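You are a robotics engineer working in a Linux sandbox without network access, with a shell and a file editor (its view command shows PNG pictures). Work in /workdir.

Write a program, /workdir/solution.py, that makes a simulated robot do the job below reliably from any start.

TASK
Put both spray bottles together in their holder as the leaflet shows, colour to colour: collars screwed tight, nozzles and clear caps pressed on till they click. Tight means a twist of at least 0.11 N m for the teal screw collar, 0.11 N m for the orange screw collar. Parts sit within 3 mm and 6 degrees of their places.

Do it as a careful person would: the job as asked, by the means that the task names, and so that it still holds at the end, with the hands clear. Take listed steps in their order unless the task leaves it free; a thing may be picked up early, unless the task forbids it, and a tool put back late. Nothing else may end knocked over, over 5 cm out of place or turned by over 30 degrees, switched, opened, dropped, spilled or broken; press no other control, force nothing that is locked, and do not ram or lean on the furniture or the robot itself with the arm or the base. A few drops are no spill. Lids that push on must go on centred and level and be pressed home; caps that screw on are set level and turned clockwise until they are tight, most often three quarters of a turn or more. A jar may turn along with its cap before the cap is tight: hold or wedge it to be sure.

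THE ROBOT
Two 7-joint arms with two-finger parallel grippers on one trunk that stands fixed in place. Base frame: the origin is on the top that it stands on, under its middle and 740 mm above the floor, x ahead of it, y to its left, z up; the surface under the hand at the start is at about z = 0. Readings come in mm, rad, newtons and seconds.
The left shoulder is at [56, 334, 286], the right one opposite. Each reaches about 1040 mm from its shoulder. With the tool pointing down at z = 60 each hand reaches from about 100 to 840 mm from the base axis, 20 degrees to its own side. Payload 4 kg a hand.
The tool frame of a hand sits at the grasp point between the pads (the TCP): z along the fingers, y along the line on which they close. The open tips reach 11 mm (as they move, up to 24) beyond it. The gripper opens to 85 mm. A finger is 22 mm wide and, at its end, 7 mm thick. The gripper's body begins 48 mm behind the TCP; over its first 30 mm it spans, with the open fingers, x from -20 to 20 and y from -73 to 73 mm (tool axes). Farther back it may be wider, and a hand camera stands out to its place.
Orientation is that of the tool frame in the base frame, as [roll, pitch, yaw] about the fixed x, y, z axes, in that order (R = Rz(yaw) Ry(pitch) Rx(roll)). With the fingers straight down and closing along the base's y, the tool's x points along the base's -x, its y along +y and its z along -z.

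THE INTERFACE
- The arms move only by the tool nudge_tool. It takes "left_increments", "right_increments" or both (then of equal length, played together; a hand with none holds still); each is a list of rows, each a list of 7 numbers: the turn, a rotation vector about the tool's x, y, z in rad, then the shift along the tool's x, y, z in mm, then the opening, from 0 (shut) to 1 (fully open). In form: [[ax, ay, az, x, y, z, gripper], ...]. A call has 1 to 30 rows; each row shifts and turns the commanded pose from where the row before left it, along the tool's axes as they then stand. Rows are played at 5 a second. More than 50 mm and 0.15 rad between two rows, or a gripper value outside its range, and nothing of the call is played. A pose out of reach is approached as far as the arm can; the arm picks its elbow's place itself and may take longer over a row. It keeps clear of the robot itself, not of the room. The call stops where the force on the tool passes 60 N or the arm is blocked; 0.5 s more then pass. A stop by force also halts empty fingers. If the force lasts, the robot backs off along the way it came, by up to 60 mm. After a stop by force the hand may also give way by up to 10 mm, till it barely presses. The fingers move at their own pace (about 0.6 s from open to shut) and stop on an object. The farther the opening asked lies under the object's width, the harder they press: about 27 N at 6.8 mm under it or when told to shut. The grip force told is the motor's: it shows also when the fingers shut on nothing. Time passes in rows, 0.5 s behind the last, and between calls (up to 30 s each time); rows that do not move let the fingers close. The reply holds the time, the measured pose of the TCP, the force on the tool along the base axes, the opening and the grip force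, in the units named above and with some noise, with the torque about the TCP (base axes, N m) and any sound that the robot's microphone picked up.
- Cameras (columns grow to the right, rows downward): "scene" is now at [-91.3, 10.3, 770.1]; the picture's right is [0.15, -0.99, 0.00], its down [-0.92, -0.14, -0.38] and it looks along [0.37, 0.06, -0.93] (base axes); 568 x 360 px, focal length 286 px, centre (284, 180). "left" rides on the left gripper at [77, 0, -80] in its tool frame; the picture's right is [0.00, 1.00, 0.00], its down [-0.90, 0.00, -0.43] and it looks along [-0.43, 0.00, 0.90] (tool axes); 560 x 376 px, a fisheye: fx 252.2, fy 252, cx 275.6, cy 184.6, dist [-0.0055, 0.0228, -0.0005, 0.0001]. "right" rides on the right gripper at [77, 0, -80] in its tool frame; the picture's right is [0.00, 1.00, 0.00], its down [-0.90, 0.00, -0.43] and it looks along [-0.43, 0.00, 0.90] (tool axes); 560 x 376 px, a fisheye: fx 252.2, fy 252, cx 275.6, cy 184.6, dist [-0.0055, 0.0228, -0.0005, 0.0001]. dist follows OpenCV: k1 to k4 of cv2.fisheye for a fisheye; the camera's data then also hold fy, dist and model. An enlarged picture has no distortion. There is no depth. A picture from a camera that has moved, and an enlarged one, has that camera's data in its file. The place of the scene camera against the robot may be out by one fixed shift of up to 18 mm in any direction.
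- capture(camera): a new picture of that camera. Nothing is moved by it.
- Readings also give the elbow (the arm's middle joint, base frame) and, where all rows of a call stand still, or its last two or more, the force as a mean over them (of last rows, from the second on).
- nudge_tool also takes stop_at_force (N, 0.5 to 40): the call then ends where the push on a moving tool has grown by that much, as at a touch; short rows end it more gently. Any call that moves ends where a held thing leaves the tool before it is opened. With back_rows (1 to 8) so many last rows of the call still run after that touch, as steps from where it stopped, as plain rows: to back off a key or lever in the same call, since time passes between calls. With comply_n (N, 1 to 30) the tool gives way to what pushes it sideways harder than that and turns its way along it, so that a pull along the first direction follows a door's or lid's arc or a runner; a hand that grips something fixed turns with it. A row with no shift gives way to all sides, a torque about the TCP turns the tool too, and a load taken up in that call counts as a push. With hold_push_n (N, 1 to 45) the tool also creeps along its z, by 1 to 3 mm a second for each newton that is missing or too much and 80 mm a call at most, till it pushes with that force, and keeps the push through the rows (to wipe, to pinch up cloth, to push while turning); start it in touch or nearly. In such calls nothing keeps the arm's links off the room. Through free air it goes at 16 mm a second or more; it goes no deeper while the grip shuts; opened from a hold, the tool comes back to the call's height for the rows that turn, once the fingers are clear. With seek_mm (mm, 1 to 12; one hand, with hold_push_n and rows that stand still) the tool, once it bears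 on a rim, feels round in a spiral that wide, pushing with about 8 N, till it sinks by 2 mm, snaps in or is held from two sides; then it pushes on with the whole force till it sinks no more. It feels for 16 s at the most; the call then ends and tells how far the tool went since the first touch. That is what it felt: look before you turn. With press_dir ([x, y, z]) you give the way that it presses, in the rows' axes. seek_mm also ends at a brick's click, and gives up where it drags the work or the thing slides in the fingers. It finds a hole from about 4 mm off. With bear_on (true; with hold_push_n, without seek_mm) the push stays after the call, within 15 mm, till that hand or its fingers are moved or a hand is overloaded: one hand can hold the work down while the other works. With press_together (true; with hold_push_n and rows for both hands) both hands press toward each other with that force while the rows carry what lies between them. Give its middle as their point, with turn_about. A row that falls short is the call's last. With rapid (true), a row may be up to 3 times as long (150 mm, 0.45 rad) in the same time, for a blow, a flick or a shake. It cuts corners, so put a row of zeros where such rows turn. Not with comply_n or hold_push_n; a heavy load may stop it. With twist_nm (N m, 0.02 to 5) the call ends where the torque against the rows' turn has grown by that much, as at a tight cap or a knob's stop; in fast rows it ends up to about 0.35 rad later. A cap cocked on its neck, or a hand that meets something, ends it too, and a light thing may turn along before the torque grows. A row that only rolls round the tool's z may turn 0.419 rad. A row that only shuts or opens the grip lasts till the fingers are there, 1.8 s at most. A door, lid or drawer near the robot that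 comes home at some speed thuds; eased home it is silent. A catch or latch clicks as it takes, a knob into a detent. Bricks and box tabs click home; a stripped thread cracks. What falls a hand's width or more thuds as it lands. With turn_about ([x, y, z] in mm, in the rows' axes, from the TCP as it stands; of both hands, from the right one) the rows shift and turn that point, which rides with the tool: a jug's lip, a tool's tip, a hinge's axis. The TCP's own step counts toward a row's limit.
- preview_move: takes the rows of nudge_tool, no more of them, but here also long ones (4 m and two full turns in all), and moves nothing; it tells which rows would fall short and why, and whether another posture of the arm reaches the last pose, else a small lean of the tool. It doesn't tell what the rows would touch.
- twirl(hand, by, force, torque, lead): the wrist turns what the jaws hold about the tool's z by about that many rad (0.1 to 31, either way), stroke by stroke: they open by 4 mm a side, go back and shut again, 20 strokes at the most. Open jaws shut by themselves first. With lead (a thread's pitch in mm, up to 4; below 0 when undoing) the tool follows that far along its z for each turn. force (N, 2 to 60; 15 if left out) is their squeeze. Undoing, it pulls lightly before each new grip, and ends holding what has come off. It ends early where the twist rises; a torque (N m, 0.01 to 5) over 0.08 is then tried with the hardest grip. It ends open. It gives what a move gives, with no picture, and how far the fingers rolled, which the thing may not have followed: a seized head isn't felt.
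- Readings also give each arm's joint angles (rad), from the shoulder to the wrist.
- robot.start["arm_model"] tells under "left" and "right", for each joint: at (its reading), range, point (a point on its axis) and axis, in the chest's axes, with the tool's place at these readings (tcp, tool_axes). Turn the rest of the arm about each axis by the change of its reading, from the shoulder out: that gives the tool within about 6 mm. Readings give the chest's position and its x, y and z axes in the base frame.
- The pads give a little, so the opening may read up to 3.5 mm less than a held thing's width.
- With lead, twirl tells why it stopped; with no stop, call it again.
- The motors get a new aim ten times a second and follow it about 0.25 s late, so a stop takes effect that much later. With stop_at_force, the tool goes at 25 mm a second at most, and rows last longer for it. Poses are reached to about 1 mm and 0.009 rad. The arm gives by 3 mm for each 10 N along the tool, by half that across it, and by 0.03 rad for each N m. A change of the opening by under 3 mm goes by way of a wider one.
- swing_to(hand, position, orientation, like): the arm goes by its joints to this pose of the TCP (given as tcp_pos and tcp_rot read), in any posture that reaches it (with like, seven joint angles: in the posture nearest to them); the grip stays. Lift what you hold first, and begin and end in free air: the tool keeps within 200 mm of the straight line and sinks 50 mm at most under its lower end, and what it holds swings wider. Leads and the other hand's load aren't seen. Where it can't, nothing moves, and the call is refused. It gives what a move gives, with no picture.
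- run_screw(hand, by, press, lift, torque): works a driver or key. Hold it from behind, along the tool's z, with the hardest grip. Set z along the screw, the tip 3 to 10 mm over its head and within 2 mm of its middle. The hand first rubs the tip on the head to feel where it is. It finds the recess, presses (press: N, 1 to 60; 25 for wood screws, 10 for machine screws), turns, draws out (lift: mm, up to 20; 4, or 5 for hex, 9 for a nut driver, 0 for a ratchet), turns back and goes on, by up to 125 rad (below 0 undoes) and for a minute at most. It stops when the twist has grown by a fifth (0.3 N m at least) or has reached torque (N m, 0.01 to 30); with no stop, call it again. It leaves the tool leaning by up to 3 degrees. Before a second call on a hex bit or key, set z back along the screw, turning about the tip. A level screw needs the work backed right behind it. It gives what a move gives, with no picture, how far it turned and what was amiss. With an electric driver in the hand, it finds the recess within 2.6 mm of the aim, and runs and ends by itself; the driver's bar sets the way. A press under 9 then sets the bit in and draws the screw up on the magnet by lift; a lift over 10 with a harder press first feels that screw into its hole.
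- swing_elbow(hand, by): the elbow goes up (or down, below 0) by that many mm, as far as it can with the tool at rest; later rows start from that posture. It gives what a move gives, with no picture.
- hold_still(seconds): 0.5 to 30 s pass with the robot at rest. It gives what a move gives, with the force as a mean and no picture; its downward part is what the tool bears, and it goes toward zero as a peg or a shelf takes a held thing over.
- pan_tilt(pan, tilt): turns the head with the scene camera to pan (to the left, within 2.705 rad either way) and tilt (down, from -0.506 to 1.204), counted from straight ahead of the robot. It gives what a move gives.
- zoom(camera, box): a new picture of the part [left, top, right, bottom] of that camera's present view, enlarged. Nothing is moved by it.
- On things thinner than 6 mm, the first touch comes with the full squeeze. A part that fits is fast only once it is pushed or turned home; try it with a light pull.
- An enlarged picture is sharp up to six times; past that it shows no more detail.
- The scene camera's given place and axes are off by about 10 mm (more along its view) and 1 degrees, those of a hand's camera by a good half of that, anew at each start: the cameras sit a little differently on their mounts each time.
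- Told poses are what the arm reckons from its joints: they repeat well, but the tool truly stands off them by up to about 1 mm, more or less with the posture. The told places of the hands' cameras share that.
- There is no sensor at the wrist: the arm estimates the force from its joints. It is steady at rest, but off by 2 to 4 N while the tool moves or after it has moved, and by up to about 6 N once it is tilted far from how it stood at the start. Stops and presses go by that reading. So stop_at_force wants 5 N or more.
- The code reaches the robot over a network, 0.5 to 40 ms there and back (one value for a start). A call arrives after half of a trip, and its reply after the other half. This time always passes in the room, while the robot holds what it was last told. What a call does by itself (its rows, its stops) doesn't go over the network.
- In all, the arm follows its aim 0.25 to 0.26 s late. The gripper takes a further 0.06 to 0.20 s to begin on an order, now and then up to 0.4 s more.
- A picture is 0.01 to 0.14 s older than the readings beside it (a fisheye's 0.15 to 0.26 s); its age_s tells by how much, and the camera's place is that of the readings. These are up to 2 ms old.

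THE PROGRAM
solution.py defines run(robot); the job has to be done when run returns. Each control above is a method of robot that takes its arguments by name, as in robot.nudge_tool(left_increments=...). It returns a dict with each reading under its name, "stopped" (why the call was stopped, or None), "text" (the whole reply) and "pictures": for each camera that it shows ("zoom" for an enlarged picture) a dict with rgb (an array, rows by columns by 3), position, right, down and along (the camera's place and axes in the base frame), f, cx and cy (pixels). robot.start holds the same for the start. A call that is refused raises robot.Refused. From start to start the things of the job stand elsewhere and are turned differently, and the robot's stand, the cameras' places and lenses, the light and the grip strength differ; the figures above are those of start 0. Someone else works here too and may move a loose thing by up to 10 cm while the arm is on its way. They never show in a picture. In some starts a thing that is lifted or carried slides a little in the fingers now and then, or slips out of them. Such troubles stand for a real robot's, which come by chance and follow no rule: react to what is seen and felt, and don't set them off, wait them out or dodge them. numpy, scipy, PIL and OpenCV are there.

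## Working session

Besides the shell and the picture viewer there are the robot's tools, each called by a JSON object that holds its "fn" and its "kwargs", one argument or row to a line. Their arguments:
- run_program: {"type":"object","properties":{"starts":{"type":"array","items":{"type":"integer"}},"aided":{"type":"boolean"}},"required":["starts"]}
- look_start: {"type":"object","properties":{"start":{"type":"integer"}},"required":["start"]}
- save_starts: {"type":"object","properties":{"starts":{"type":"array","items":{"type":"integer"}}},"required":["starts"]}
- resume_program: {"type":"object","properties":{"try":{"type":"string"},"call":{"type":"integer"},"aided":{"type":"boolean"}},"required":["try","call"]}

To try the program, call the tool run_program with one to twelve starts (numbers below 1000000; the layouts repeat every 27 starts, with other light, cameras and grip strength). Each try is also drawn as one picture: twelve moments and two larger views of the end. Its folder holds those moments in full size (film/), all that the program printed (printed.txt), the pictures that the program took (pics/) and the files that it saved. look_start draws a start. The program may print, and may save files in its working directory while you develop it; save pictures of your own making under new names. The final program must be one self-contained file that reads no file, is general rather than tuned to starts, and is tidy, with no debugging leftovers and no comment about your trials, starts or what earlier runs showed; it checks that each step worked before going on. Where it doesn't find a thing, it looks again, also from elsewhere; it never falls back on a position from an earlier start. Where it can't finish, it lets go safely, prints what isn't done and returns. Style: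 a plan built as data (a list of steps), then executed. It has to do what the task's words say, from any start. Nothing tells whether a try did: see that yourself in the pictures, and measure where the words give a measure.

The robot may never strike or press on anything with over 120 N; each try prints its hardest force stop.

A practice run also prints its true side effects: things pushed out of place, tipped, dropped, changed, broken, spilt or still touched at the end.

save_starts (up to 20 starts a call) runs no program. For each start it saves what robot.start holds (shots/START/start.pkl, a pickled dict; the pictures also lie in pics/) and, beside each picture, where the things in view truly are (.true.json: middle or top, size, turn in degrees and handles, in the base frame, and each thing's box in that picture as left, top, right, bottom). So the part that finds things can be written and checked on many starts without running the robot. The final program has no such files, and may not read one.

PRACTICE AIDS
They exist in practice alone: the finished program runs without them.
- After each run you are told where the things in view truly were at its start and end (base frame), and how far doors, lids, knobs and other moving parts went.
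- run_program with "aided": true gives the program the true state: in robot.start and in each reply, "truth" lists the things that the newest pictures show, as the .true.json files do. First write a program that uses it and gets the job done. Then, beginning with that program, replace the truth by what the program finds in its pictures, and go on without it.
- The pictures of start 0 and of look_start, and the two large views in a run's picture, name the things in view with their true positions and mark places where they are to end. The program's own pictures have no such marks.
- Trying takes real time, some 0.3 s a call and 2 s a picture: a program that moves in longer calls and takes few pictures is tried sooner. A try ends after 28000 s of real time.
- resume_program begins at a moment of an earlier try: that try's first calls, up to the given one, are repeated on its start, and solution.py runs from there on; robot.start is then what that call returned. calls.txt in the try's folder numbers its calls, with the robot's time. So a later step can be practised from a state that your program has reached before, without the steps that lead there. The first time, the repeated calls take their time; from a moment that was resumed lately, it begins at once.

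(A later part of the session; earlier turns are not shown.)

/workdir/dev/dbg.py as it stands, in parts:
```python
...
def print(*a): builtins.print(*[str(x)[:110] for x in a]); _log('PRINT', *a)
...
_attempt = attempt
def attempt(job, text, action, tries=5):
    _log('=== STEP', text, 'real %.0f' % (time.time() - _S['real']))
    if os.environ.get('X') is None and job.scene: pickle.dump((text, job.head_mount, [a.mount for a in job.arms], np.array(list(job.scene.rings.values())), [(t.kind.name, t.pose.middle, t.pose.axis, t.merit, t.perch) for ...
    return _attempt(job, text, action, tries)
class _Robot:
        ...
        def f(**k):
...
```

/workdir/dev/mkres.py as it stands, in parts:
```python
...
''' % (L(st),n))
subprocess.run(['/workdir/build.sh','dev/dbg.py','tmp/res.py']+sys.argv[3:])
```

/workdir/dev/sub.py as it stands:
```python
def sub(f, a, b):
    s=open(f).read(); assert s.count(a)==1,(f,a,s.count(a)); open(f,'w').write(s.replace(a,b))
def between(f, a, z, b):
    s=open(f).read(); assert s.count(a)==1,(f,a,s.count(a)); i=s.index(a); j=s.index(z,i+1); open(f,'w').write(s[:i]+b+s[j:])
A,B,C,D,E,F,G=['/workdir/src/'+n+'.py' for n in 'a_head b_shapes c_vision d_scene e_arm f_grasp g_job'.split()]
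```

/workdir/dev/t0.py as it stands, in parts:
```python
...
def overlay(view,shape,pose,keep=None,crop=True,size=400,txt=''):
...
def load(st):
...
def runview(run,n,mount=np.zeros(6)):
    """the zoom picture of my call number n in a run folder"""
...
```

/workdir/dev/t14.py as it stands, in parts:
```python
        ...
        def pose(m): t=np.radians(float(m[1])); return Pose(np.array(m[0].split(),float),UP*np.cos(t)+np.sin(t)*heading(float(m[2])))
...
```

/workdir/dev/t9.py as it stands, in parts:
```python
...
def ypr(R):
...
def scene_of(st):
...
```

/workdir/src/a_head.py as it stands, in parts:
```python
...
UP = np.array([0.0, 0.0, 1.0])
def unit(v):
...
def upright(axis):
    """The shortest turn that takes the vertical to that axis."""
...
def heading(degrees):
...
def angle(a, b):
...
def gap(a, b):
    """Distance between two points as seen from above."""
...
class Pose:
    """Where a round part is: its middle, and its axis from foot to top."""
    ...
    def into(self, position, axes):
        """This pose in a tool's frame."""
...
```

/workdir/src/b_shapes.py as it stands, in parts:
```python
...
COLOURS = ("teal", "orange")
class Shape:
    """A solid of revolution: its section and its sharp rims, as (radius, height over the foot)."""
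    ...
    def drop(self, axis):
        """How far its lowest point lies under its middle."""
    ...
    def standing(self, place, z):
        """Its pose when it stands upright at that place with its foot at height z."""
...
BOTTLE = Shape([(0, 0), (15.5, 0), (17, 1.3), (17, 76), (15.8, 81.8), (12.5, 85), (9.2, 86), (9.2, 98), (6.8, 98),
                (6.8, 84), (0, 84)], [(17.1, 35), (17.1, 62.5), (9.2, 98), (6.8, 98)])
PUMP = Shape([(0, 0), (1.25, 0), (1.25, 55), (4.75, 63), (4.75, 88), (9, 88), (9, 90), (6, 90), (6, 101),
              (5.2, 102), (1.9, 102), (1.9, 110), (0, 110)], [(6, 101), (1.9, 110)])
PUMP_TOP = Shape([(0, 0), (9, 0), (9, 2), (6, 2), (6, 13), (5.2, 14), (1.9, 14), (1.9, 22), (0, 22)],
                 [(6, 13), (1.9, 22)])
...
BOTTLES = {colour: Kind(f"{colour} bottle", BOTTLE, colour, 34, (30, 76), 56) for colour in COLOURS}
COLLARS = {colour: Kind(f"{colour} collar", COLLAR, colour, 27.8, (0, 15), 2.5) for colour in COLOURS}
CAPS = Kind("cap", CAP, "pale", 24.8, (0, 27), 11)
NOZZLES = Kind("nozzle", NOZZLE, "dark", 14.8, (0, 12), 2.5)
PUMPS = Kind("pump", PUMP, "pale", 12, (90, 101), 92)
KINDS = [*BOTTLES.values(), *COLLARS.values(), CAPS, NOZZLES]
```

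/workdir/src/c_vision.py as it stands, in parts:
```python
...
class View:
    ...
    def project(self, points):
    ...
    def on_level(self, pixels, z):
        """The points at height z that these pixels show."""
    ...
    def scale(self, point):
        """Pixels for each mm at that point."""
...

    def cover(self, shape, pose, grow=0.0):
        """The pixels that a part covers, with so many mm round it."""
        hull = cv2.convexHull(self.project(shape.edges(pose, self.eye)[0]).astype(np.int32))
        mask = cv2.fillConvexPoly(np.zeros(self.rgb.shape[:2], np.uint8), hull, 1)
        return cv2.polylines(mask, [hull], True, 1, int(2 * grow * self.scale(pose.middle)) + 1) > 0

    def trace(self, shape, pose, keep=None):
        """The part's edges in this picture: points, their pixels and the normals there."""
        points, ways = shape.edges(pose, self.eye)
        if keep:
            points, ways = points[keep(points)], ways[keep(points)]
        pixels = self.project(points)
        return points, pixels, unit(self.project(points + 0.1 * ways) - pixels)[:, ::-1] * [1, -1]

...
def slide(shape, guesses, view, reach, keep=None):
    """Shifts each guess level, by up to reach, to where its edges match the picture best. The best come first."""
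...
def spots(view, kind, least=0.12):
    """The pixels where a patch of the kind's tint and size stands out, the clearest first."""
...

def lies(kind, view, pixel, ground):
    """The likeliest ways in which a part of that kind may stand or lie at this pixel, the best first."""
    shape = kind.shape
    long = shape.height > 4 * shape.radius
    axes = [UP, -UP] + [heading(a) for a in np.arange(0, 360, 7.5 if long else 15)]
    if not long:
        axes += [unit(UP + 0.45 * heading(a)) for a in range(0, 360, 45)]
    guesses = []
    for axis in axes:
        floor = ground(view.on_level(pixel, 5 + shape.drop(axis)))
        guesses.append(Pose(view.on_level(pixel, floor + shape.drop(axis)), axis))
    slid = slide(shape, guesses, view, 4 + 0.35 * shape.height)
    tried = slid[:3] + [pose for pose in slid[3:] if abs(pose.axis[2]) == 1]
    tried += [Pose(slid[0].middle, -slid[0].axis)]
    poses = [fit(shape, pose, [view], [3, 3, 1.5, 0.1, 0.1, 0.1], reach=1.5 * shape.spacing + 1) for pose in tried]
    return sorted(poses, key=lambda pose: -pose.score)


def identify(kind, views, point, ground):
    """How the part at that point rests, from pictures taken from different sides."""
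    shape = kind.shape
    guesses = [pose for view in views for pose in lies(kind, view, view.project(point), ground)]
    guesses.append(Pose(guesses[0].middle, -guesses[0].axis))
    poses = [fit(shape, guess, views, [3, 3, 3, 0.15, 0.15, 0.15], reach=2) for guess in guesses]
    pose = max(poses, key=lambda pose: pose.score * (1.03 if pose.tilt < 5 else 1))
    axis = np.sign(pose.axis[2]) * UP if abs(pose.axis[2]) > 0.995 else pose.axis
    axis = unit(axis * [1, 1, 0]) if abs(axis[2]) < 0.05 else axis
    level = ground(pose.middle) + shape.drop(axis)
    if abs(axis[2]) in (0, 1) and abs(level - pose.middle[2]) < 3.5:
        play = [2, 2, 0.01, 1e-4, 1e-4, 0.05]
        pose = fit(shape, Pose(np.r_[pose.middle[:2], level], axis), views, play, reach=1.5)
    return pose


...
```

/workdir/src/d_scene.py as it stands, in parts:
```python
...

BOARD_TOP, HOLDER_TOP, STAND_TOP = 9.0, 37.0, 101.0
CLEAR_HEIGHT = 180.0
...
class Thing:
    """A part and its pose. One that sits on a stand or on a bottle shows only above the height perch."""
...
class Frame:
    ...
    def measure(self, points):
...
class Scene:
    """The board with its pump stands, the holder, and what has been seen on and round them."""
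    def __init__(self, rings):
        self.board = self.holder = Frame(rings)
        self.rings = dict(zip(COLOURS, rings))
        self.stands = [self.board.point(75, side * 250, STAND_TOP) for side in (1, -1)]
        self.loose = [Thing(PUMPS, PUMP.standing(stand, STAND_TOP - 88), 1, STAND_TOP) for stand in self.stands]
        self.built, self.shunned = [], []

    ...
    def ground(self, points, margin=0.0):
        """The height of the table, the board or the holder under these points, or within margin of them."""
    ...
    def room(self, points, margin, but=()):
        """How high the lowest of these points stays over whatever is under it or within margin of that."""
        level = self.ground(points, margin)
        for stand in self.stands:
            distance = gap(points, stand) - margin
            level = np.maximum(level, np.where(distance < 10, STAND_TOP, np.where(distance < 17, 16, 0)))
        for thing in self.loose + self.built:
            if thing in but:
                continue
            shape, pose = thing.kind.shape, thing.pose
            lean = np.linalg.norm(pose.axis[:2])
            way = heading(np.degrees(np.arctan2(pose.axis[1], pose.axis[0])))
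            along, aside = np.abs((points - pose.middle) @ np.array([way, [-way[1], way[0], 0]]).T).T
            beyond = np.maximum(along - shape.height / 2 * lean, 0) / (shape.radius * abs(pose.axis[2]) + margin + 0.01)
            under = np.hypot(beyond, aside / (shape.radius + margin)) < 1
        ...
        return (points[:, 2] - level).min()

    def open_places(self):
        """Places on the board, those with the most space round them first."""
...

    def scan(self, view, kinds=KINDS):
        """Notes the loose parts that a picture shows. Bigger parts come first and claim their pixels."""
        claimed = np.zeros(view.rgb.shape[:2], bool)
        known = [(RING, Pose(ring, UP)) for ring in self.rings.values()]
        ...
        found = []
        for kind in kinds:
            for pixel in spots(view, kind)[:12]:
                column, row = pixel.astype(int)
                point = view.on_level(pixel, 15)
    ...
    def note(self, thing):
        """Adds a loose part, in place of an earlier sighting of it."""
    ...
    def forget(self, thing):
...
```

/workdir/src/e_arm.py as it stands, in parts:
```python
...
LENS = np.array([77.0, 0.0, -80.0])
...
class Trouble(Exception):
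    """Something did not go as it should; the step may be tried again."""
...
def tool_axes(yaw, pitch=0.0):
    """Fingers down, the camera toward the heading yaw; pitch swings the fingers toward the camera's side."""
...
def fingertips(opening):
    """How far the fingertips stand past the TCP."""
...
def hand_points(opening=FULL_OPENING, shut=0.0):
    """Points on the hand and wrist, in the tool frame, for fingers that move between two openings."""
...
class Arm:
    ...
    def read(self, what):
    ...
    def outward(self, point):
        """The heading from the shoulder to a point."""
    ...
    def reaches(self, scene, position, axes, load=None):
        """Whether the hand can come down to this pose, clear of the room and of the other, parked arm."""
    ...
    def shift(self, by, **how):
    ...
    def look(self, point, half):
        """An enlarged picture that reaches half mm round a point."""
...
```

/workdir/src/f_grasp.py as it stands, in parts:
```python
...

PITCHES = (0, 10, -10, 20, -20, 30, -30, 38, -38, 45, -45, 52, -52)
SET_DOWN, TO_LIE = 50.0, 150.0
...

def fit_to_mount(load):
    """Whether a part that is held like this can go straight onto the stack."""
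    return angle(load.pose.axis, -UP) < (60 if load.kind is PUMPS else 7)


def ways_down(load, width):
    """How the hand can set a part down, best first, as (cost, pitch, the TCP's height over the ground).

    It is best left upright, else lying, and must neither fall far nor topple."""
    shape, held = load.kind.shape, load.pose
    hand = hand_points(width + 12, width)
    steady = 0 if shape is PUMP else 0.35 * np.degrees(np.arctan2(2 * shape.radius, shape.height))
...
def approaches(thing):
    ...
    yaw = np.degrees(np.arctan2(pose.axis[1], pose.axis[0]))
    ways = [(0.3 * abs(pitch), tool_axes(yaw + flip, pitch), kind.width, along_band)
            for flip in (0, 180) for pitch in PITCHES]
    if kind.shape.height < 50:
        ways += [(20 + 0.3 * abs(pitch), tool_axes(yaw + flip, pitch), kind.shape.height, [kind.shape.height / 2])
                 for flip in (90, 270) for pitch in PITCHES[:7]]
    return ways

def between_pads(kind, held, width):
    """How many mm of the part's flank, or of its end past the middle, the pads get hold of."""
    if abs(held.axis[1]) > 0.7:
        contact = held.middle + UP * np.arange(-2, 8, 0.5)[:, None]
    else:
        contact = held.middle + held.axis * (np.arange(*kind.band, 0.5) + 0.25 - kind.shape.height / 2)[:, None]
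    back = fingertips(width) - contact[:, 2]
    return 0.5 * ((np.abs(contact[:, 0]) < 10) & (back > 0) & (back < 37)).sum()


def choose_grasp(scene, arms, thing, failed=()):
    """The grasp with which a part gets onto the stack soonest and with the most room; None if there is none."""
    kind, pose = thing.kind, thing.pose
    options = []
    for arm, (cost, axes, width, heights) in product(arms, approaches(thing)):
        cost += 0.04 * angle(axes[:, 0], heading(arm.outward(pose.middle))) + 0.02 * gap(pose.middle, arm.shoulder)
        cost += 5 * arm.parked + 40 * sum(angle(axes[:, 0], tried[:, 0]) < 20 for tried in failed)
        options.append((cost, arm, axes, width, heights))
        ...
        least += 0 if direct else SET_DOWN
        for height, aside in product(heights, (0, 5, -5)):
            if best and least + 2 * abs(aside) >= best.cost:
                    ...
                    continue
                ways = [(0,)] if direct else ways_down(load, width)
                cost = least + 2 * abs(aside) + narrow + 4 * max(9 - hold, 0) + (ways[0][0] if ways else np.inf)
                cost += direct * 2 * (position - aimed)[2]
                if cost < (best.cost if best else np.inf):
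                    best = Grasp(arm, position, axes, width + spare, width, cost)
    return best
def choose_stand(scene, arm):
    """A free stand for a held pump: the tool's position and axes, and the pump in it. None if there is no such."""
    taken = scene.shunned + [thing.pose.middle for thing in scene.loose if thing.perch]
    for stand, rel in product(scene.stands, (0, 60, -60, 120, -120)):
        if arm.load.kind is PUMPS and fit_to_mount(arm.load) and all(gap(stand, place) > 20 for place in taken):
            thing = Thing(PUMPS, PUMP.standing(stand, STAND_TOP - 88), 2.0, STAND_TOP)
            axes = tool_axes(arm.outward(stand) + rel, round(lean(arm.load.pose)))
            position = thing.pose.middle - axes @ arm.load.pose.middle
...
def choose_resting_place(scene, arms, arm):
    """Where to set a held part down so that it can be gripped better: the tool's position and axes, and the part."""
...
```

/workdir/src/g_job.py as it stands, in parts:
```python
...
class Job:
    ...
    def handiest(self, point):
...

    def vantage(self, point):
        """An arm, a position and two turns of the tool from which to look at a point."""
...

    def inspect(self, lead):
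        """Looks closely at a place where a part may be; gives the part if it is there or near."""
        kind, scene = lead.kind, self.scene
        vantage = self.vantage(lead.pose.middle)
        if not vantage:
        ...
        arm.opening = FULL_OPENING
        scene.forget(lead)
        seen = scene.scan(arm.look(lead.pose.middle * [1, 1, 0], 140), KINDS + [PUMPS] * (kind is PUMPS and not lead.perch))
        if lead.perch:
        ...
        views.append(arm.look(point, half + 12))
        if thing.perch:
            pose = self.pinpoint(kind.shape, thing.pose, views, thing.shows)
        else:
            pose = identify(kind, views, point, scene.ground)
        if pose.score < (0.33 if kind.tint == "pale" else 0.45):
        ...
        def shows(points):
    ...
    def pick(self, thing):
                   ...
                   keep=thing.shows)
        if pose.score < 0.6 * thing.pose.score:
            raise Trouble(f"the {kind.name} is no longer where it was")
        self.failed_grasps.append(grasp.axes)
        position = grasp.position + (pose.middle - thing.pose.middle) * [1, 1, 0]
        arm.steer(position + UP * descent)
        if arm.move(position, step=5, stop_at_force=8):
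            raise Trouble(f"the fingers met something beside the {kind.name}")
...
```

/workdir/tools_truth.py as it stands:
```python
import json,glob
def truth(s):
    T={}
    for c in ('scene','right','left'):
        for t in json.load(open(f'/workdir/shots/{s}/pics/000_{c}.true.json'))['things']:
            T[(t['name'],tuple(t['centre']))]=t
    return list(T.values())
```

View /workdir/tmp/m.png

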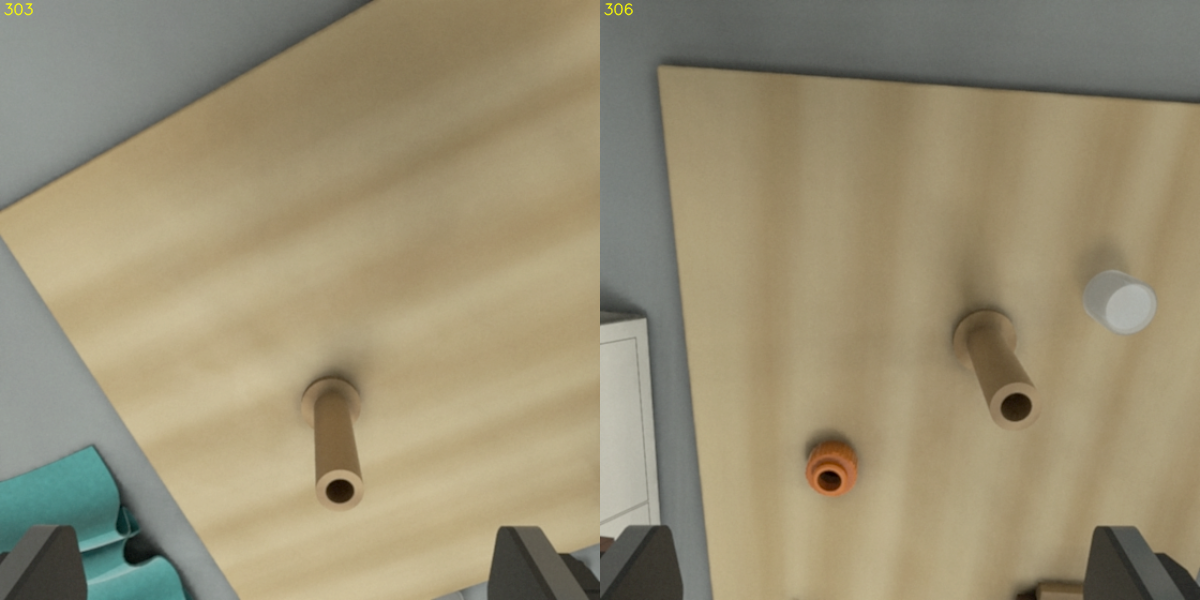

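```bash
cd /workdir && python3 - <<'EOF'
exec(open('dev/sub.py').read())
between(C,'    def cover(self, shape, pose, grow=0.0):','    def trace(','''    def cover(self, shape, pose, grow=0.0):
        """The pixels that a part covers, with so many mm round it."""
        circle = np.array([heading(a) for a in range(0, 360, 15)]) @ upright(pose.axis).T
        hoops = [self.project(pose.middle + pose.axis * (z - shape.height / 2) + r * circle) for r, z in shape.section]
        mask = np.zeros(self.rgb.shape[:2], np.uint8)
        for pair in zip(hoops, hoops[1:] + hoops[:1]):
            hull = cv2.convexHull(np.concatenate(pair).astype(np.int32))
            cv2.fillConvexPoly(mask, hull, 1)
            cv2.polylines(mask, [hull], True, 1, int(2 * grow * self.scale(pose.middle)) + 1)
        return mask > 0

''')
between(C,'def lies(kind, view, pixel, ground):','    slid = slide(shape, guesses','''def rests(shape, view, pixel, ground):
    """The ways in which a part may stand or lie at this pixel. A pump lies on its flange and the end of its tube."""
    if shape is PUMP:
        flange = view.on_level(pixel, ground(view.on_level(pixel, 14)) + shape.radius)
        ends = [flange - FLANGE * heading(a) for a in range(0, 360, 4)]
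        axes = [unit(flange - np.r_[end[:2], ground(end) + 1]) for end in ends]
        return [Pose(flange - axis * (FLANGE - shape.height / 2), axis) for axis in axes]
    long = shape.height > 4 * shape.radius
    axes = [UP, -UP] + [heading(a) for a in np.arange(0, 360, 7.5 if long else 15)]
    if not long:
        axes += [unit(UP + 0.45 * heading(a)) for a in range(0, 360, 45)]
    floors = [ground(view.on_level(pixel, 5 + shape.drop(axis))) for axis in axes]
    return [Pose(view.on_level(pixel, floor + shape.drop(axis)), axis) for axis, floor in zip(axes, floors)]


def lies(kind, view, pixel, ground):
    """The likeliest poses of a part of that kind at this pixel, the best first."""
    shape = kind.shape
''')
sub(C,"slid = slide(shape, guesses, view, 4 + 0.35 * shape.height)","slid = slide(shape, rests(shape, view, pixel, ground), view, 4 + 0.35 * shape.height)")
sub(C,'''def identify(kind, views, point, ground):
    """How the part at that point rests, from pictures taken from different sides."""
    shape = kind.shape
    guesses = [pose for view in views for pose in lies(kind, view, view.project(point), ground)]
    guesses.append(Pose(guesses[0].middle, -guesses[0].axis))
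''','''def identify(kind, views, guess, ground):
    """How the part near a guess rests, from pictures taken from different sides."""
    shape = kind.shape
    guesses = [pose for view in views for pose in lies(kind, view, view.project(guess.middle), ground)]
    guesses += [guess, Pose(guesses[0].middle, -guesses[0].axis)]
''')
sub(G,"identify(kind, views, point, scene.ground)","identify(kind, views, thing.pose, scene.ground)")
sub(B,'PUMP_TOP = Shape(','FLANGE = 88.0\nPUMP_TOP = Shape(')
sub(B,'KINDS = [*BOTTLES.values(), *COLLARS.values(), CAPS, NOZZLES]','KINDS = [*BOTTLES.values(), *COLLARS.values(), PUMPS, CAPS, NOZZLES]')
sub(D,'PUMP.standing(stand, STAND_TOP - 88), 1,','PUMP.standing(stand, STAND_TOP - FLANGE), 1,')
sub(D,'''    def scan(self, view, kinds=KINDS):
        """Notes the loose parts that a picture shows. Bigger parts come first and claim their pixels."""
''','''    def pump_astray(self):
        return sum(thing.kind is PUMPS and thing.perch > 0 for thing in self.loose + self.built) < len(self.stands)

    def scan(self, view):
        """Notes the loose parts that a picture shows. Bigger parts come first and claim their pixels."""
''')
sub(D,'''        for kind in kinds:
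            for pixel in spots(view, kind)[:12]:
''','''        for kind in KINDS:
            for pixel in spots(view, kind)[:12] if kind is not PUMPS or self.pump_astray() else []:
''')
sub(D,'''        level = self.ground(points, margin)
        for stand in self.stands:
''','''        ahead, across, _ = self.board.measure(points)
        over_towel = (np.abs(ahead - 16) < 101 + margin) & (np.abs(across - 512) < 125 + margin)
        level = np.maximum(self.ground(points, margin), over_towel * TOWEL_TOP)
        for stand in self.stands:
''')
sub(D,'BOARD_TOP, HOLDER_TOP, STAND_TOP = 9.0, 37.0, 101.0','BOARD_TOP, TOWEL_TOP, HOLDER_TOP, STAND_TOP = 9.0, 20.0, 37.0, 101.0')
sub(D,'''    def open_places(self):''','''    def in_sight(self, thing, eye):
        """Whether nothing stands between a part and an eye."""
        line = thing.pose.middle + unit(eye - thing.pose.middle) * np.arange(8, 120, 3)[:, None]
        return thing.perch > 0 or self.room(line, 3, [thing]) > 0

    def open_places(self):''')
sub(G,"seen = scene.scan(arm.look(lead.pose.middle * [1, 1, 0], 140), KINDS + [PUMPS] * (kind is PUMPS and not lead.perch))","seen = scene.scan(arm.look(lead.pose.middle * [1, 1, 0], 140))")
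between(G,'    def vantage(self, point):','    def inspect(','''    def vantage(self, thing):
        """An arm, a position and two turns of the tool from which to look at a part, with a free view if that can be."""
        point = thing.pose.middle
        for choosy, away, rel, arm in product((True, False), (0, 50, 100, 150, 200), (0, 90, -90), self.handiest(point)):
            for way in (0, 45, -45, 90, -90, 180):
                position = np.r_[point[:2], 204] + away * heading(arm.outward(point) + way)
                turns = [tool_axes(arm.outward(position) + rel + side) for side in (-35, 35)]
                if all(arm.reaches(self.scene, position, axes) for axes in turns) and (
                        not choosy or all(self.scene.in_sight(thing, position + axes @ LENS) for axes in turns)):
                    return arm, position, turns
        return None

''')
sub(G,'vantage = self.vantage(lead.pose.middle)','vantage = self.vantage(lead)')
sub(G,'''        scene.forget(lead)
        seen = scene''','''        if not lead.perch:
            scene.forget(lead)
        seen = scene''')
sub(G,'''        if pose.score < 0.6 * thing.pose.score:
            raise Trouble(f"the {kind.name} is no longer where it was")
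        self.failed_grasps.append(grasp.axes)
''','''        self.failed_grasps.append(grasp.axes)
        if pose.score < 0.6 * thing.pose.score:
            raise Trouble(f"the {kind.name} is no longer where it was")
''')
sub(G,'''        if thing.perch:
            arm.shift(UP * (thing.perch''','''        if thing.perch:
            self.scene.stands = [np.r_[pose.middle[:2], STAND_TOP] if gap(stand, pose.middle) < 10 else stand
                                 for stand in self.scene.stands]
            arm.shift(UP * (thing.perch''')
sub(G,'def attempt(job, text, action, tries=5)','def attempt(job, text, action, tries=8)')
sub('dev/dbg.py','tries=5','tries=8')
# grasps
between(F,'def fit_to_mount(load):','def ways_down(','''def fit_to_mount(load):
    """Whether a part that is held like this can go straight onto the stack."""
    return angle(load.pose.axis, -UP) < 7


def fit_for_stand(load):
    """Whether it is a pump that can go into a stand, to be gripped from above there."""
    return load.kind is PUMPS and angle(load.pose.axis, -UP) < 63


''')
between(F,'def between_pads(kind, held, width):','def choose_grasp(','''def between_pads(kind, held, width):
    """How many mm of the part's flank, or of its end past the middle, the pads get hold of. They must miss a flange."""
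    def on_pads(points, spare=0):
        back = fingertips(width) - points[:, 2]
        return ((np.abs(points[:, 0]) < 10 + spare) & (back > -spare / 2) & (back < 37)).sum()

    def on_axis(heights):
        return held.middle + held.axis * (np.array(heights)[:, None] - kind.shape.height / 2)

    if abs(held.axis[1]) > 0.7:
        return 0.5 * on_pads(held.middle + UP * np.arange(-2, 8, 0.5)[:, None])
    if kind is PUMPS and on_pads(on_axis([FLANGE + 2]) + np.outer(range(-7, 8), np.cross(held.axis, [0, 1, 0])), 1.5):
        return 0
    return 0.5 * on_pads(on_axis(np.arange(*kind.band, 0.5) + 0.25))


''')
sub(F,"for height, aside in product(heights, (0, 5, -5)):","for height, aside in product(heights, (0, 4, -4, 8, -8)):")
sub(F,"ways = [(0,)] if direct else ways_down(load, width)","ways = [(0,)] if direct or fit_for_stand(load) else ways_down(load, width)")
sub(F,'''                cost += direct * 2 * (position - aimed)[2]
''','''                cost += direct * 2 * (position - aimed)[2]
                cost += 60 * (not scene.in_sight(thing, position + axes @ LENS + 25 * UP))
''')
sub(F,'''    for stand, rel in product(scene.stands, (0, 60, -60, 120, -120)):
        if arm.load.kind is PUMPS and fit_to_mount(arm.load) and all(gap(stand, place) > 20 for place in taken):
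            thing = Thing(PUMPS, PUMP.standing(stand, STAND_TOP - 88), 2.0, STAND_TOP)
''','''    for stand, rel in product(scene.stands, sorted(range(-180, 180, 20), key=abs)):
        if fit_for_stand(arm.load) and all(gap(stand, place) > 20 for place in taken):
            thing = Thing(PUMPS, PUMP.standing(stand, STAND_TOP - FLANGE), 2.0, STAND_TOP)
''')
sub(F,"PITCHES = (0, 10, -10, 20, -20, 30, -30,","PITCHES = (0, 10, -10, 20, -20, 25, -25, 30, -30,")
sub(F,"PITCHES[:7]","PITCHES[:9]")
EOF
cat > dev/t16.py <<'EOF'
exec(open('dev/t0.py').read())
run='runs/032_start38'; st=pickle.load(open(run+'/state_290.pkl','rb'))
sc=Scene(st[3]); sc.loose=[]; ims=[]
for n,m in ((296,st[1]),(297,st[1]),(298,st[1]),(331,st[2][0]),(323,st[2][0]),(334,st[2][0]),(309,st[2][0])):
    v=runview(run,n,m); t0=time.time(); f=sc.scan(v); print(n,'%.1fs'%(time.time()-t0),[(t.kind.name,t.pose.middle.round(1),round(t.pose.tilt),round(t.pose.score,2),round(t.merit,2)) for t in f if t.kind in (PUMPS,CAPS)])
    ims+=[overlay(v,PUMP,t.pose,txt=str(n)) for t in f if t.kind is PUMPS]
cv2.imwrite('tmp/m.png',np.hstack(ims))
EOF
python3 dev/t16.py
```

```text
296 5.8s [('cap', array([ 301.9, -131.9,   24.1]), 2, np.float64(0.51), np.float64(0.38))]
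297 7.8s [('pump', array([211.6, 236.5,  11.8]), 81, np.float64(0.74), np.float64(0.61)), ('cap', array([199.1, 385.2,  15.1]), 2, np.float64(0.52), np.float64(0.25))]
298 2.8s []
331 4.0s [('pump', array([210. , 235.2,  11.6]), 80, np.float64(0.69), np.float64(0.48)), ('pump', array([210. , 235.2,  11.5]), 80, np.float64(0.69), np.float64(0.48)), ('pump', array([210. , 235.2,  11.5]), 80, np.float64(0.69), np.float64(0.49))]
323 5.8s [('cap', array([196.7, 383.2,  15.1]), 1, np.float64(0.44), np.float64(0.25))]
334 6.1s []
309 6.0s []
```

View /workdir/tmp/m.png

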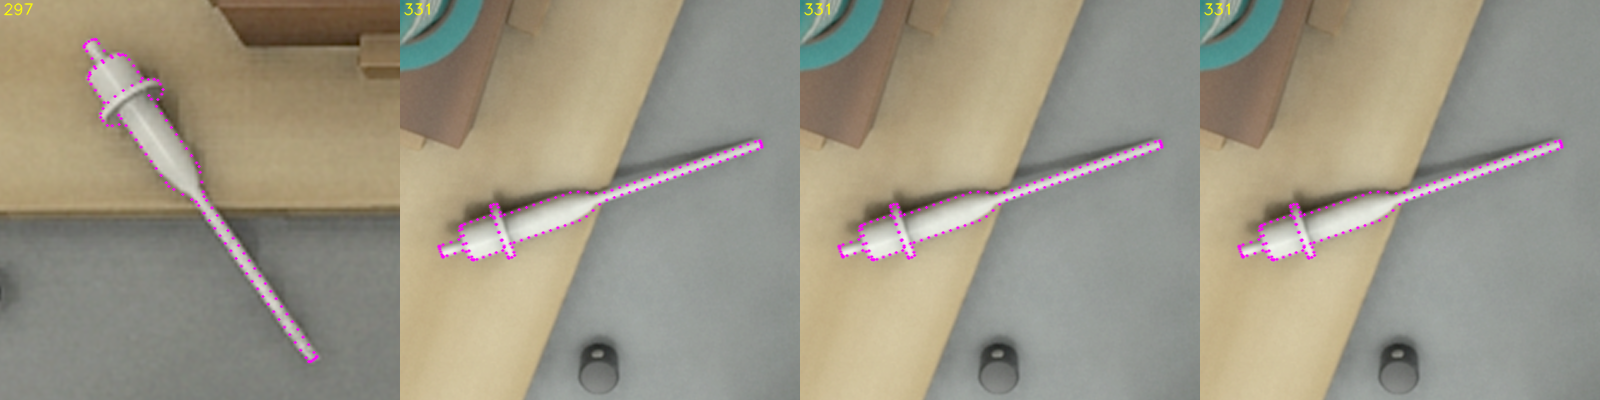

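```bash
cd /workdir && cat > dev/t17.py <<'EOF'
src=open('dev/t9.py').read().split("if __name__")[0]; exec(src)
rng=np.random.default_rng(int(sys.argv[1]))
for it in range(int(sys.argv[2])):
    st=rng.integers(27); sc=scene_of(st)
    sc.loose=[t for t in sc.loose if t.kind not in BOTTLES.values()]; sc.loose.pop(rng.integers(2))
    sc.built=[Thing(BOTTLES[c],BOTTLE.standing(sc.rings[c],15)) for c in COLOURS]
    while True:
        fl=sc.board.point(rng.uniform(-130,200),rng.uniform(-380,380),0); a=rng.uniform(0,360); fl[2]=sc.ground(fl)+9
        end=fl-88*heading(a); end[2]=sc.ground(end)+1.25; ax=unit(fl-end); th=Thing(PUMPS,Pose(fl-33*ax,ax))
        if sc.room(th.pose.middle+np.outer(np.linspace(-55,55,23),ax),5)>-1 and fl[2]<20 and end[2]<20: break
    sc.note(th); txt='%d (%d,%d h%.0f t%.0f)'%(st,*sc.board.measure(fl)[:2],a,th.pose.tilt); t0=time.time()
    for i in range(4):
        g=choose_grasp(sc,arms,th); sc.forget(th)
        if not g: txt+=' NO GRASP'; break
        a=g.arm; a.load=Thing(PUMPS,th.pose.into(g.position,g.axes)); a.load_width=g.width
        txt+=' [%s %s o%.0f hold%.1f c%.0f]'%(a.name[0],ypr(g.axes),g.opening-g.width,between_pads(PUMPS,a.load.pose,g.width),g.cost)
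        if fit_to_mount(a.load): break
        try: p,R,th=choose_stand(sc,a) or choose_resting_place(sc,arms,a)
        except Trouble: txt+=' NO PLACE'; break
        txt+=' -> %s %s'%(ypr(R),'stand' if th.perch else 'board'); sc.note(th)
    print(txt,'%.1fs'%(time.time()-t0),flush=True)
EOF
(timeout 500 python3 dev/t17.py 1 24 > tmp/a.txt 2>&1 &); timeout 550 python3 dev/t9.py $(seq 0 26) 2>&1 | cut -c1-230; cat tmp/a.txt
```

```text
0 teal bottle(151,-36 t90) [r y7 p0 o17 hold13.0 c209] -> y7 p0 tilt90 fall-0.0 [l y7 p30 o17 hold23.0 c77] -> y254 p-60 tilt0 fall-0.0 [l y-15 p-0 o17 hold20.0 c8] 15.1s
0 nozzle(282,-327 t0) [r y0 p-10 o17 hold9.0 c62] -> y46 p-10 tilt0 fall0.0 [l y-45 p0 o17 hold9.5 c9] 0.2s
1 nozzle(226,253 t0) [l y-30 p-20 o17 hold8.0 c72] -> y-46 p-20 tilt0 fall0.0 [r y45 p0 o17 hold9.5 c9] 0.4s
2 teal collar(160,330 t0) [l y0 p-30 o17 hold11.0 c74] -> y-77 p-30 tilt0 fall-0.0 [l y-30 p0 o17 hold12.5 c9] 0.3s
2 nozzle(134,241 t0) [l y-45 p-30 o17 hold8.0 c79] -> y-77 p-30 tilt0 fall0.0 [l y-30 p0 o17 hold9.5 c9] 0.4s
3 teal collar(185,347 t0) [l y15 p-25 o17 hold11.0 c71] -> y-81 p-25 tilt0 fall0.0 [l y-30 p0 o17 hold12.5 c8] 0.3s
3 cap(218,-310 t0) [r y0 p-20 o17 hold16.5 c68] -> y55 p-20 tilt0 fall0.0 [l y-30 p0 o17 hold16.0 c8] 0.3s
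3 cap(241,322 t0) [l y-15 p-20 o17 hold16.5 c69] -> y-36 p-20 tilt0 fall0.0 [l y-30 p0 o17 hold16.0 c8] 0.3s
4 nozzle(183,-198 t0) [r y30 p-20 o17 hold8.0 c73] -> y36 p-20 tilt0 fall0.0 [r y30 p0 o17 hold9.5 c8] 0.3s
5 teal collar(217,177 t0) [r y-45 p0 o17 hold12.5 c23] 0.1s
5 nozzle(264,-349 t0) [r y0 p-10 o17 hold9.0 c62] -> y40 p-10 tilt0 fall0.0 [r y45 p0 o17 hold9.5 c10] 0.2s
6 cap(188,-284 t0) [r y15 p-25 o17 hold17.0 c71] -> y51 p-25 tilt0 fall-0.0 [l y-45 p0 o17 hold16.0 c8] 0.5s
6 cap(190,200 t0) [l y-45 p-20 o17 hold16.5 c68] -> y-42 p-20 tilt0 fall0.0 [l y-45 p0 o17 hold16.0 c8] 0.3s
7 nozzle(286,-376 t90) [r y266 p-25 o17 hold9.0 c90] -> y88 p60 tilt5 fall4.7 [l y-45 p0 o17 hold9.5 c10] 0.7s
8 teal bottle(234,-233 t0) [r y30 p-10 o17 hold20.0 c61] -> y38 p-10 tilt0 fall0.0 [r y45 p0 o17 hold20.0 c5] 0.2s
8 orange bottle(220,352 t0) [l y15 p-20 o17 hold20.5 c68] -> y67 p-20 tilt0 fall0.0 [r y45 p0 o17 hold20.0 c5] 0.3s
8 nozzle(198,24 t0) [l y180 p0 o17 hold9.5 c27] 0.5s
9 nozzle(229,-309 t0) [r y0 p-20 o17 hold8.0 c72] -> y47 p-20 tilt0 fall0.0 [l y-30 p0 o17 hold9.5 c9] 0.3s
10 nozzle(268,478 t180) [l y-90 p10 o7 hold10.0 c408] -> y-36 p10 tilt180 fall0.0 [l y-30 p-20 o17 hold9.0 c259] -> y-81 p54 tilt106 fall5.7 [l y-81 p-20 o17 hold8.5 c87] -> y-81 p60 tilt10 fall1.0 [l y-30 p0 o17 hold9.5 c8] 84.6s
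10 cap(133,281 t90) [l y-1 p-38 o17 hold11.5 c219] -> y-81 p-38 tilt90 fall-0.0 [l y-81 p38 o17 hold11.0 c77] -> y-81 p-52 tilt0 fall0.0 [l y-30 p0 o17 hold16.0 c8] 5.2s
11 teal bottle(252,-282 t90) [r y92 p-20 o17 hold13.5 c215] -> y57 p-20 tilt90 fall0.0 [l y237 p-30 o17 hold14.5 c76] -> y4 p60 tilt0 fall0.0 [l y-45 p0 o17 hold20.0 c9] 6.8s
11 nozzle(188,299 t0) [l y0 p-25 o17 hold8.0 c75] -> y-71 p-25 tilt0 fall0.0 [l y-30 p0 o17 hold9.5 c8] 0.4s
11 cap(197,384 t0) [l y15 p-20 o17 hold14.0 c68] -> y-26 p-20 tilt0 fall0.0 [l y-30 p0 o17 hold16.0 c8] 0.3s
12 teal bottle(218,-212 t0) [r y30 p-10 o17 hold20.0 c61] -> y38 p-10 tilt0 fall0.0 [r y45 p0 o17 hold20.0 c5] 0.2s
13 teal bottle(161,-321 t90) [r y0 p-30 o17 hold14.5 c215] -> y118 p-30 tilt90 fall0.0 [r y-62 p-30 o17 hold15.5 c73] -> y89 p60 tilt0 fall0.0 [r y45 p0 o17 hold20.0 c9] 4.1s
14 orange bottle(207,276 t0) [l y-15 p-20 o17 hold20.5 c68] -> y-36 p-20 tilt0 fall0.0 [l y-30 p0 o17 hold20.0 c8] 0.3s
14 teal collar(147,66 t22) [r y43 p6 o17 hold10.0 c66] -> y55 p-10 tilt0 fall-0.0 [l y-30 p0 o17 hold12.5 c8] 0.2s
14 orange collar(249,-255 t0) [r y15 p-10 o17 hold12.0 c62] -> y55 p-10 tilt0 fall-0.0 [l y-30 p0 o17 hold12.5 c8] 0.2s
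14 nozzle(175,207 t0) [l y-75 p-20 o17 hold8.0 c73] -> y-36 p-20 tilt0 fall-0.0 [l y-30 p0 o17 hold9.5 c8] 0.3s
15 nozzle(276,-337 t0) [r y15 p-10 o17 hold9.0 c62] -> y47 p-10 tilt0 fall-0.0 [l y-45 p0 o17 hold9.5 c9] 0.2s
15 cap(206,-360 t0) [r y-15 p-20 o17 hold16.5 c68] -> y47 p-20 tilt0 fall-0.0 [l y-45 p0 o17 hold16.0 c9] 0.3s
16 nozzle(181,182 t0) [l y-15 p-20 o12 hold8.0 c83] -> y-26 p-20 tilt0 fall0.0 [l y-30 p0 o17 hold9.5 c8] 0.7s
17 orange bottle(183,207 t0) [l y-45 p-20 o17 hold20.5 c68] -> y-26 p-20 tilt0 fall0.0 [l y-30 p0 o17 hold20.0 c8] 0.3s
17 nozzle(197,-53 t0) [r y0 p0 o17 hold9.5 c25] 0.3s
17 cap(329,-240 t90) [r y81 p0 o17 hold13.0 c208] -> y53 p-0 tilt90 fall0.0 [l y233 p-30 o17 hold19.0 c77] -> y-71 p60 tilt0 fall-0.0 [l y-30 p0 o17 hold16.0 c8] 5.4s
18 cap(239,387 t0) [l y15 p-20 o17 hold16.5 c69] -> y-37 p-20 tilt0 fall0.0 [l y-30 p0 o17 hold16.0 c9] 0.3s
19 cap(248,-281 t0) [r y30 p-20 o17 hold16.5 c69] -> y43 p-20 tilt0 fall-0.0 [l y-45 p0 o17 hold16.0 c10] 0.3s
20 orange collar(198,-209 t24) [r y42 p-13 o17 hold9.5 c75] -> y83 p-30 tilt0 fall-0.0 [r y45 p0 o17 hold12.5 c9] 0.4s
20 cap(277,-234 t0) [r y30 p-10 o17 hold16.0 c62] -> y38 p-10 tilt0 fall-0.0 [r y45 p0 o17 hold16.0 c9] 0.2s
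20 cap(219,200 t0) [l y-45 p-10 o17 hold16.0 c62] -> y-46 p-10 tilt0 fall0.0 [r y45 p0 o17 hold16.0 c9] 0.2s
21 cap(209,-243 t0) [r y15 p-20 o17 hold16.5 c68] -> y50 p-20 tilt0 fall0.0 [l y-45 p0 o17 hold16.0 c9] 0.3s
22 orange bottle(237,332 t0) [l y0 p-10 o17 hold20.0 c61] -> y-38 p-10 tilt0 fall0.0 [l y-45 p0 o17 hold20.0 c9] 0.2s
22 nozzle(227,-364 t0) [r y-15 p-20 o17 hold8.0 c72] -> y46 p-20 tilt0 fall-0.0 [l y-45 p0 o17 hold9.5 c9] 0.4s
23 teal collar(201,141 t30) [l y-41 p3 o17 hold9.5 c69] -> y-37 p-20 tilt0 fall0.0 [l y-30 p0 o17 hold12.5 c9] 0.3s
23 orange collar(195,59 t20) [l y223 p-15 o17 hold10.5 c29] 0.1s
23 nozzle(347,-19 t0) [l y195 p0 o7 hold8.5 c51] 0.5s
23 nozzle(257,300 t0) [l y-30 p-10 o17 hold9.0 c62] -> y-37 p-10 tilt0 fall-0.0 [l y-30 p0 o17 hold9.5 c9] 0.2s
24 nozzle(231,-340 t0) [r y0 p-20 o17 hold8.0 c72] -> y47 p-20 tilt0 fall-0.0 [l y-45 p0 o17 hold9.5 c9] 0.4s
24 nozzle(145,112 t0) [r y-30 p0 o7 hold9.5 c54] 0.2s
25 orange bottle(162,198 t0) [l y-45 p-20 o17 hold20.5 c68] -> y-42 p-20 tilt0 fall0.0 [l y-45 p0 o17 hold20.0 c8] 0.3s
25 orange collar(183,-264 t0) [r y45 p-25 o17 hold11.0 c71] -> y51 p-25 tilt0 fall0.0 [l y-45 p0 o17 hold12.5 c8] 0.4s
25 nozzle(282,-330 t0) [r y90 p-25 o17 hold9.5 c84] -> y51 p-25 tilt0 fall0.0 [l y-45 p0 o17 hold9.5 c8] 0.9s
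25 cap(83,213 t0) [l y-75 p-30 o17 hold17.5 c75] -> y-87 p-30 tilt0 fall0.0 [l y-45 p0 o17 hold16.0 c8] 0.3s
26 teal bottle(175,-360 t0) [r y-15 p-25 o17 hold21.0 c71] -> y90 p-25 tilt0 fall-0.0 [l y-30 p0 o17 hold20.0 c10] 0.3s
26 nozzle(220,-196 t0) [r y45 p-10 o17 hold9.0 c62] -> y47 p-10 tilt0 fall0.0 [l y-30 p0 o17 hold9.5 c9] 0.2s
12 (183,-270 h342 t85) [r y162 p-10 o12 hold8.5 c231] -> y39 p-5 board [r y39 p0 o17 hold9.0 c209] -> y39 p0 board [r y39 p0 o17 hold9.0 c209] -> y39 p0 board [r y39 p0 o17 hold9.0 c209] -> y39 p0 board 76.5s
```

```bash
cd /workdir && pkill -f t17.py; cat > tmp/q.py <<'EOF'
src=open('dev/t9.py').read().split("if __name__")[0]; exec(src)
sc=scene_of(12); sc.loose=[]
fl=sc.board.point(120,0,18); ax=unit(np.array([88,0,7.75])); th=Thing(PUMPS,Pose(fl-33*ax,ax)); kind=PUMPS; pose=th.pose
for pitch in (20,25,30,38,45):
  axes=tool_axes(0,-pitch)
  out=[]
  for height in range(98,114,2):
    aimed = pose.middle + pose.axis * (height - kind.shape.height / 2) + axes @ [0, 0, 11 - fingertips(12)]
    hand = aimed + hand_points(29, 12) @ axes.T
    up=max(1.5 - sc.room(hand, 8, [th]), 0)
    held=pose.into(aimed+UP*up,axes)
    out.append('%d:%.1f(up%.1f)'%(height,between_pads(kind,held,12),up))
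  print(pitch,'%.0f'%angle(held.axis,-UP),*out)
EOF
python3 tmp/q.py
```

```text
20 65 98:0.0(up5.7) 100:0.0(up5.5) 102:0.0(up5.4) 104:0.0(up5.2) 106:8.0(up5.0) 108:6.0(up4.8) 110:4.0(up4.7) 112:1.5(up4.5)
25 60 98:0.0(up6.2) 100:0.0(up6.1) 102:0.0(up5.9) 104:0.0(up5.7) 106:7.0(up5.5) 108:5.5(up5.4) 110:3.5(up5.2) 112:2.0(up5.0)
30 55 98:0.0(up6.6) 100:0.0(up6.5) 102:0.0(up6.3) 104:0.0(up6.1) 106:5.0(up5.9) 108:3.5(up5.8) 110:1.5(up5.6) 112:0.0(up5.4)
38 47 98:0.0(up7.1) 100:0.0(up6.9) 102:0.0(up6.7) 104:0.0(up6.5) 106:4.0(up6.4) 108:2.0(up6.2) 110:0.0(up6.0) 112:0.0(up5.8)
45 40 98:0.0(up7.2) 100:0.0(up7.0) 102:0.0(up6.8) 104:0.0(up6.7) 106:3.5(up6.5) 108:1.5(up6.3) 110:0.0(up6.1) 112:0.0(up6.0)
```

```bash
cd /workdir && python3 - <<'EOF'
exec(open('dev/sub.py').read())
sub(F,"""    ways = [(0.3 * abs(pitch), tool_axes(yaw + flip, pitch), kind.width, along_band)
""","""    heights = kind.band[1] + np.arange(7, 0, -1) if kind is PUMPS else along_band
    ways = [(0.3 * abs(pitch), tool_axes(yaw + flip, pitch), kind.width, heights)
""")
EOF
(timeout 300 python3 dev/t17.py 1 16 > tmp/a.txt 2>&1 &); timeout 300 python3 dev/t17.py 2 16; cat tmp/a.txt
```

```text
22 (-111,-171 h237 t91) [r y57 p-20 o17 hold6.0 c226] -> y-44 p-21 board [l y-44 p0 o17 hold9.0 c209] -> y-38 p-0 board [l y-38 p0 o17 hold9.0 c209] -> y-38 p-0 board [l y-38 p0 o17 hold9.0 c209] -> y-38 p-0 board 117.5s
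8 (9,101 h348 t85) NO GRASP 2.8s
23 (0,-237 h125 t85) [r y125 p-25 o17 hold7.0 c75] -> y-38 p60 stand [r y15 p0 o17 hold9.0 c7] 1.2s
15 (164,209 h115 t85) [l y-65 p-10 o17 hold8.5 c216] -> y-46 p-5 board [l y-46 p0 o17 hold9.0 c209] -> y-46 p0 board [l y-46 p-0 o17 hold9.0 c209] -> y-46 p0 board [l y-46 p0 o17 hold9.0 c209] -> y-46 p0 board 108.5s
24 (-95,-226 h318 t85) NO GRASP 0.6s
12 (183,-270 h342 t85) [r y162 p-10 o17 hold7.0 c225] -> y39 p-5 board [r y39 p0 o17 hold9.0 c209] -> y39 p0 board [r y39 p0 o17 hold9.0 c209] -> y39 p0 board [r y39 p0 o17 hold9.0 c209] -> y39 p0 board 117.2s
6 (9,249 h147 t85) [l y-33 p-20 o17 hold6.5 c223] -> y-32 p-15 board [l y-32 p0 o17 hold9.0 c207] -> y-32 p0 board [l y-32 p0 o17 hold9.0 c207] -> y-32 p0 board [l y-32 p0 o17 hold9.0 c207] -> y-32 p0 board 99.3s
17 (-120,192 h194 t91) NO GRASP 0.6s
22 (130,-149 h163 t85) [r y-17 p25 o17 hold7.0 c76] -> y-58 p-60 stand [l y-15 p-0 o17 hold9.0 c6] 1.7s
26 (3,-225 h94 t85) [r y94 p-25 o17 hold7.0 c74] -> y64 p60 stand [l y0 p0 o17 hold9.0 c6] 1.0s
0 (187,170 h195 t79) [r y15 p20 o17 hold8.0 c77] -> y-50 p-59 stand [r y30 p0 o17 hold9.0 c7] 0.6s
```

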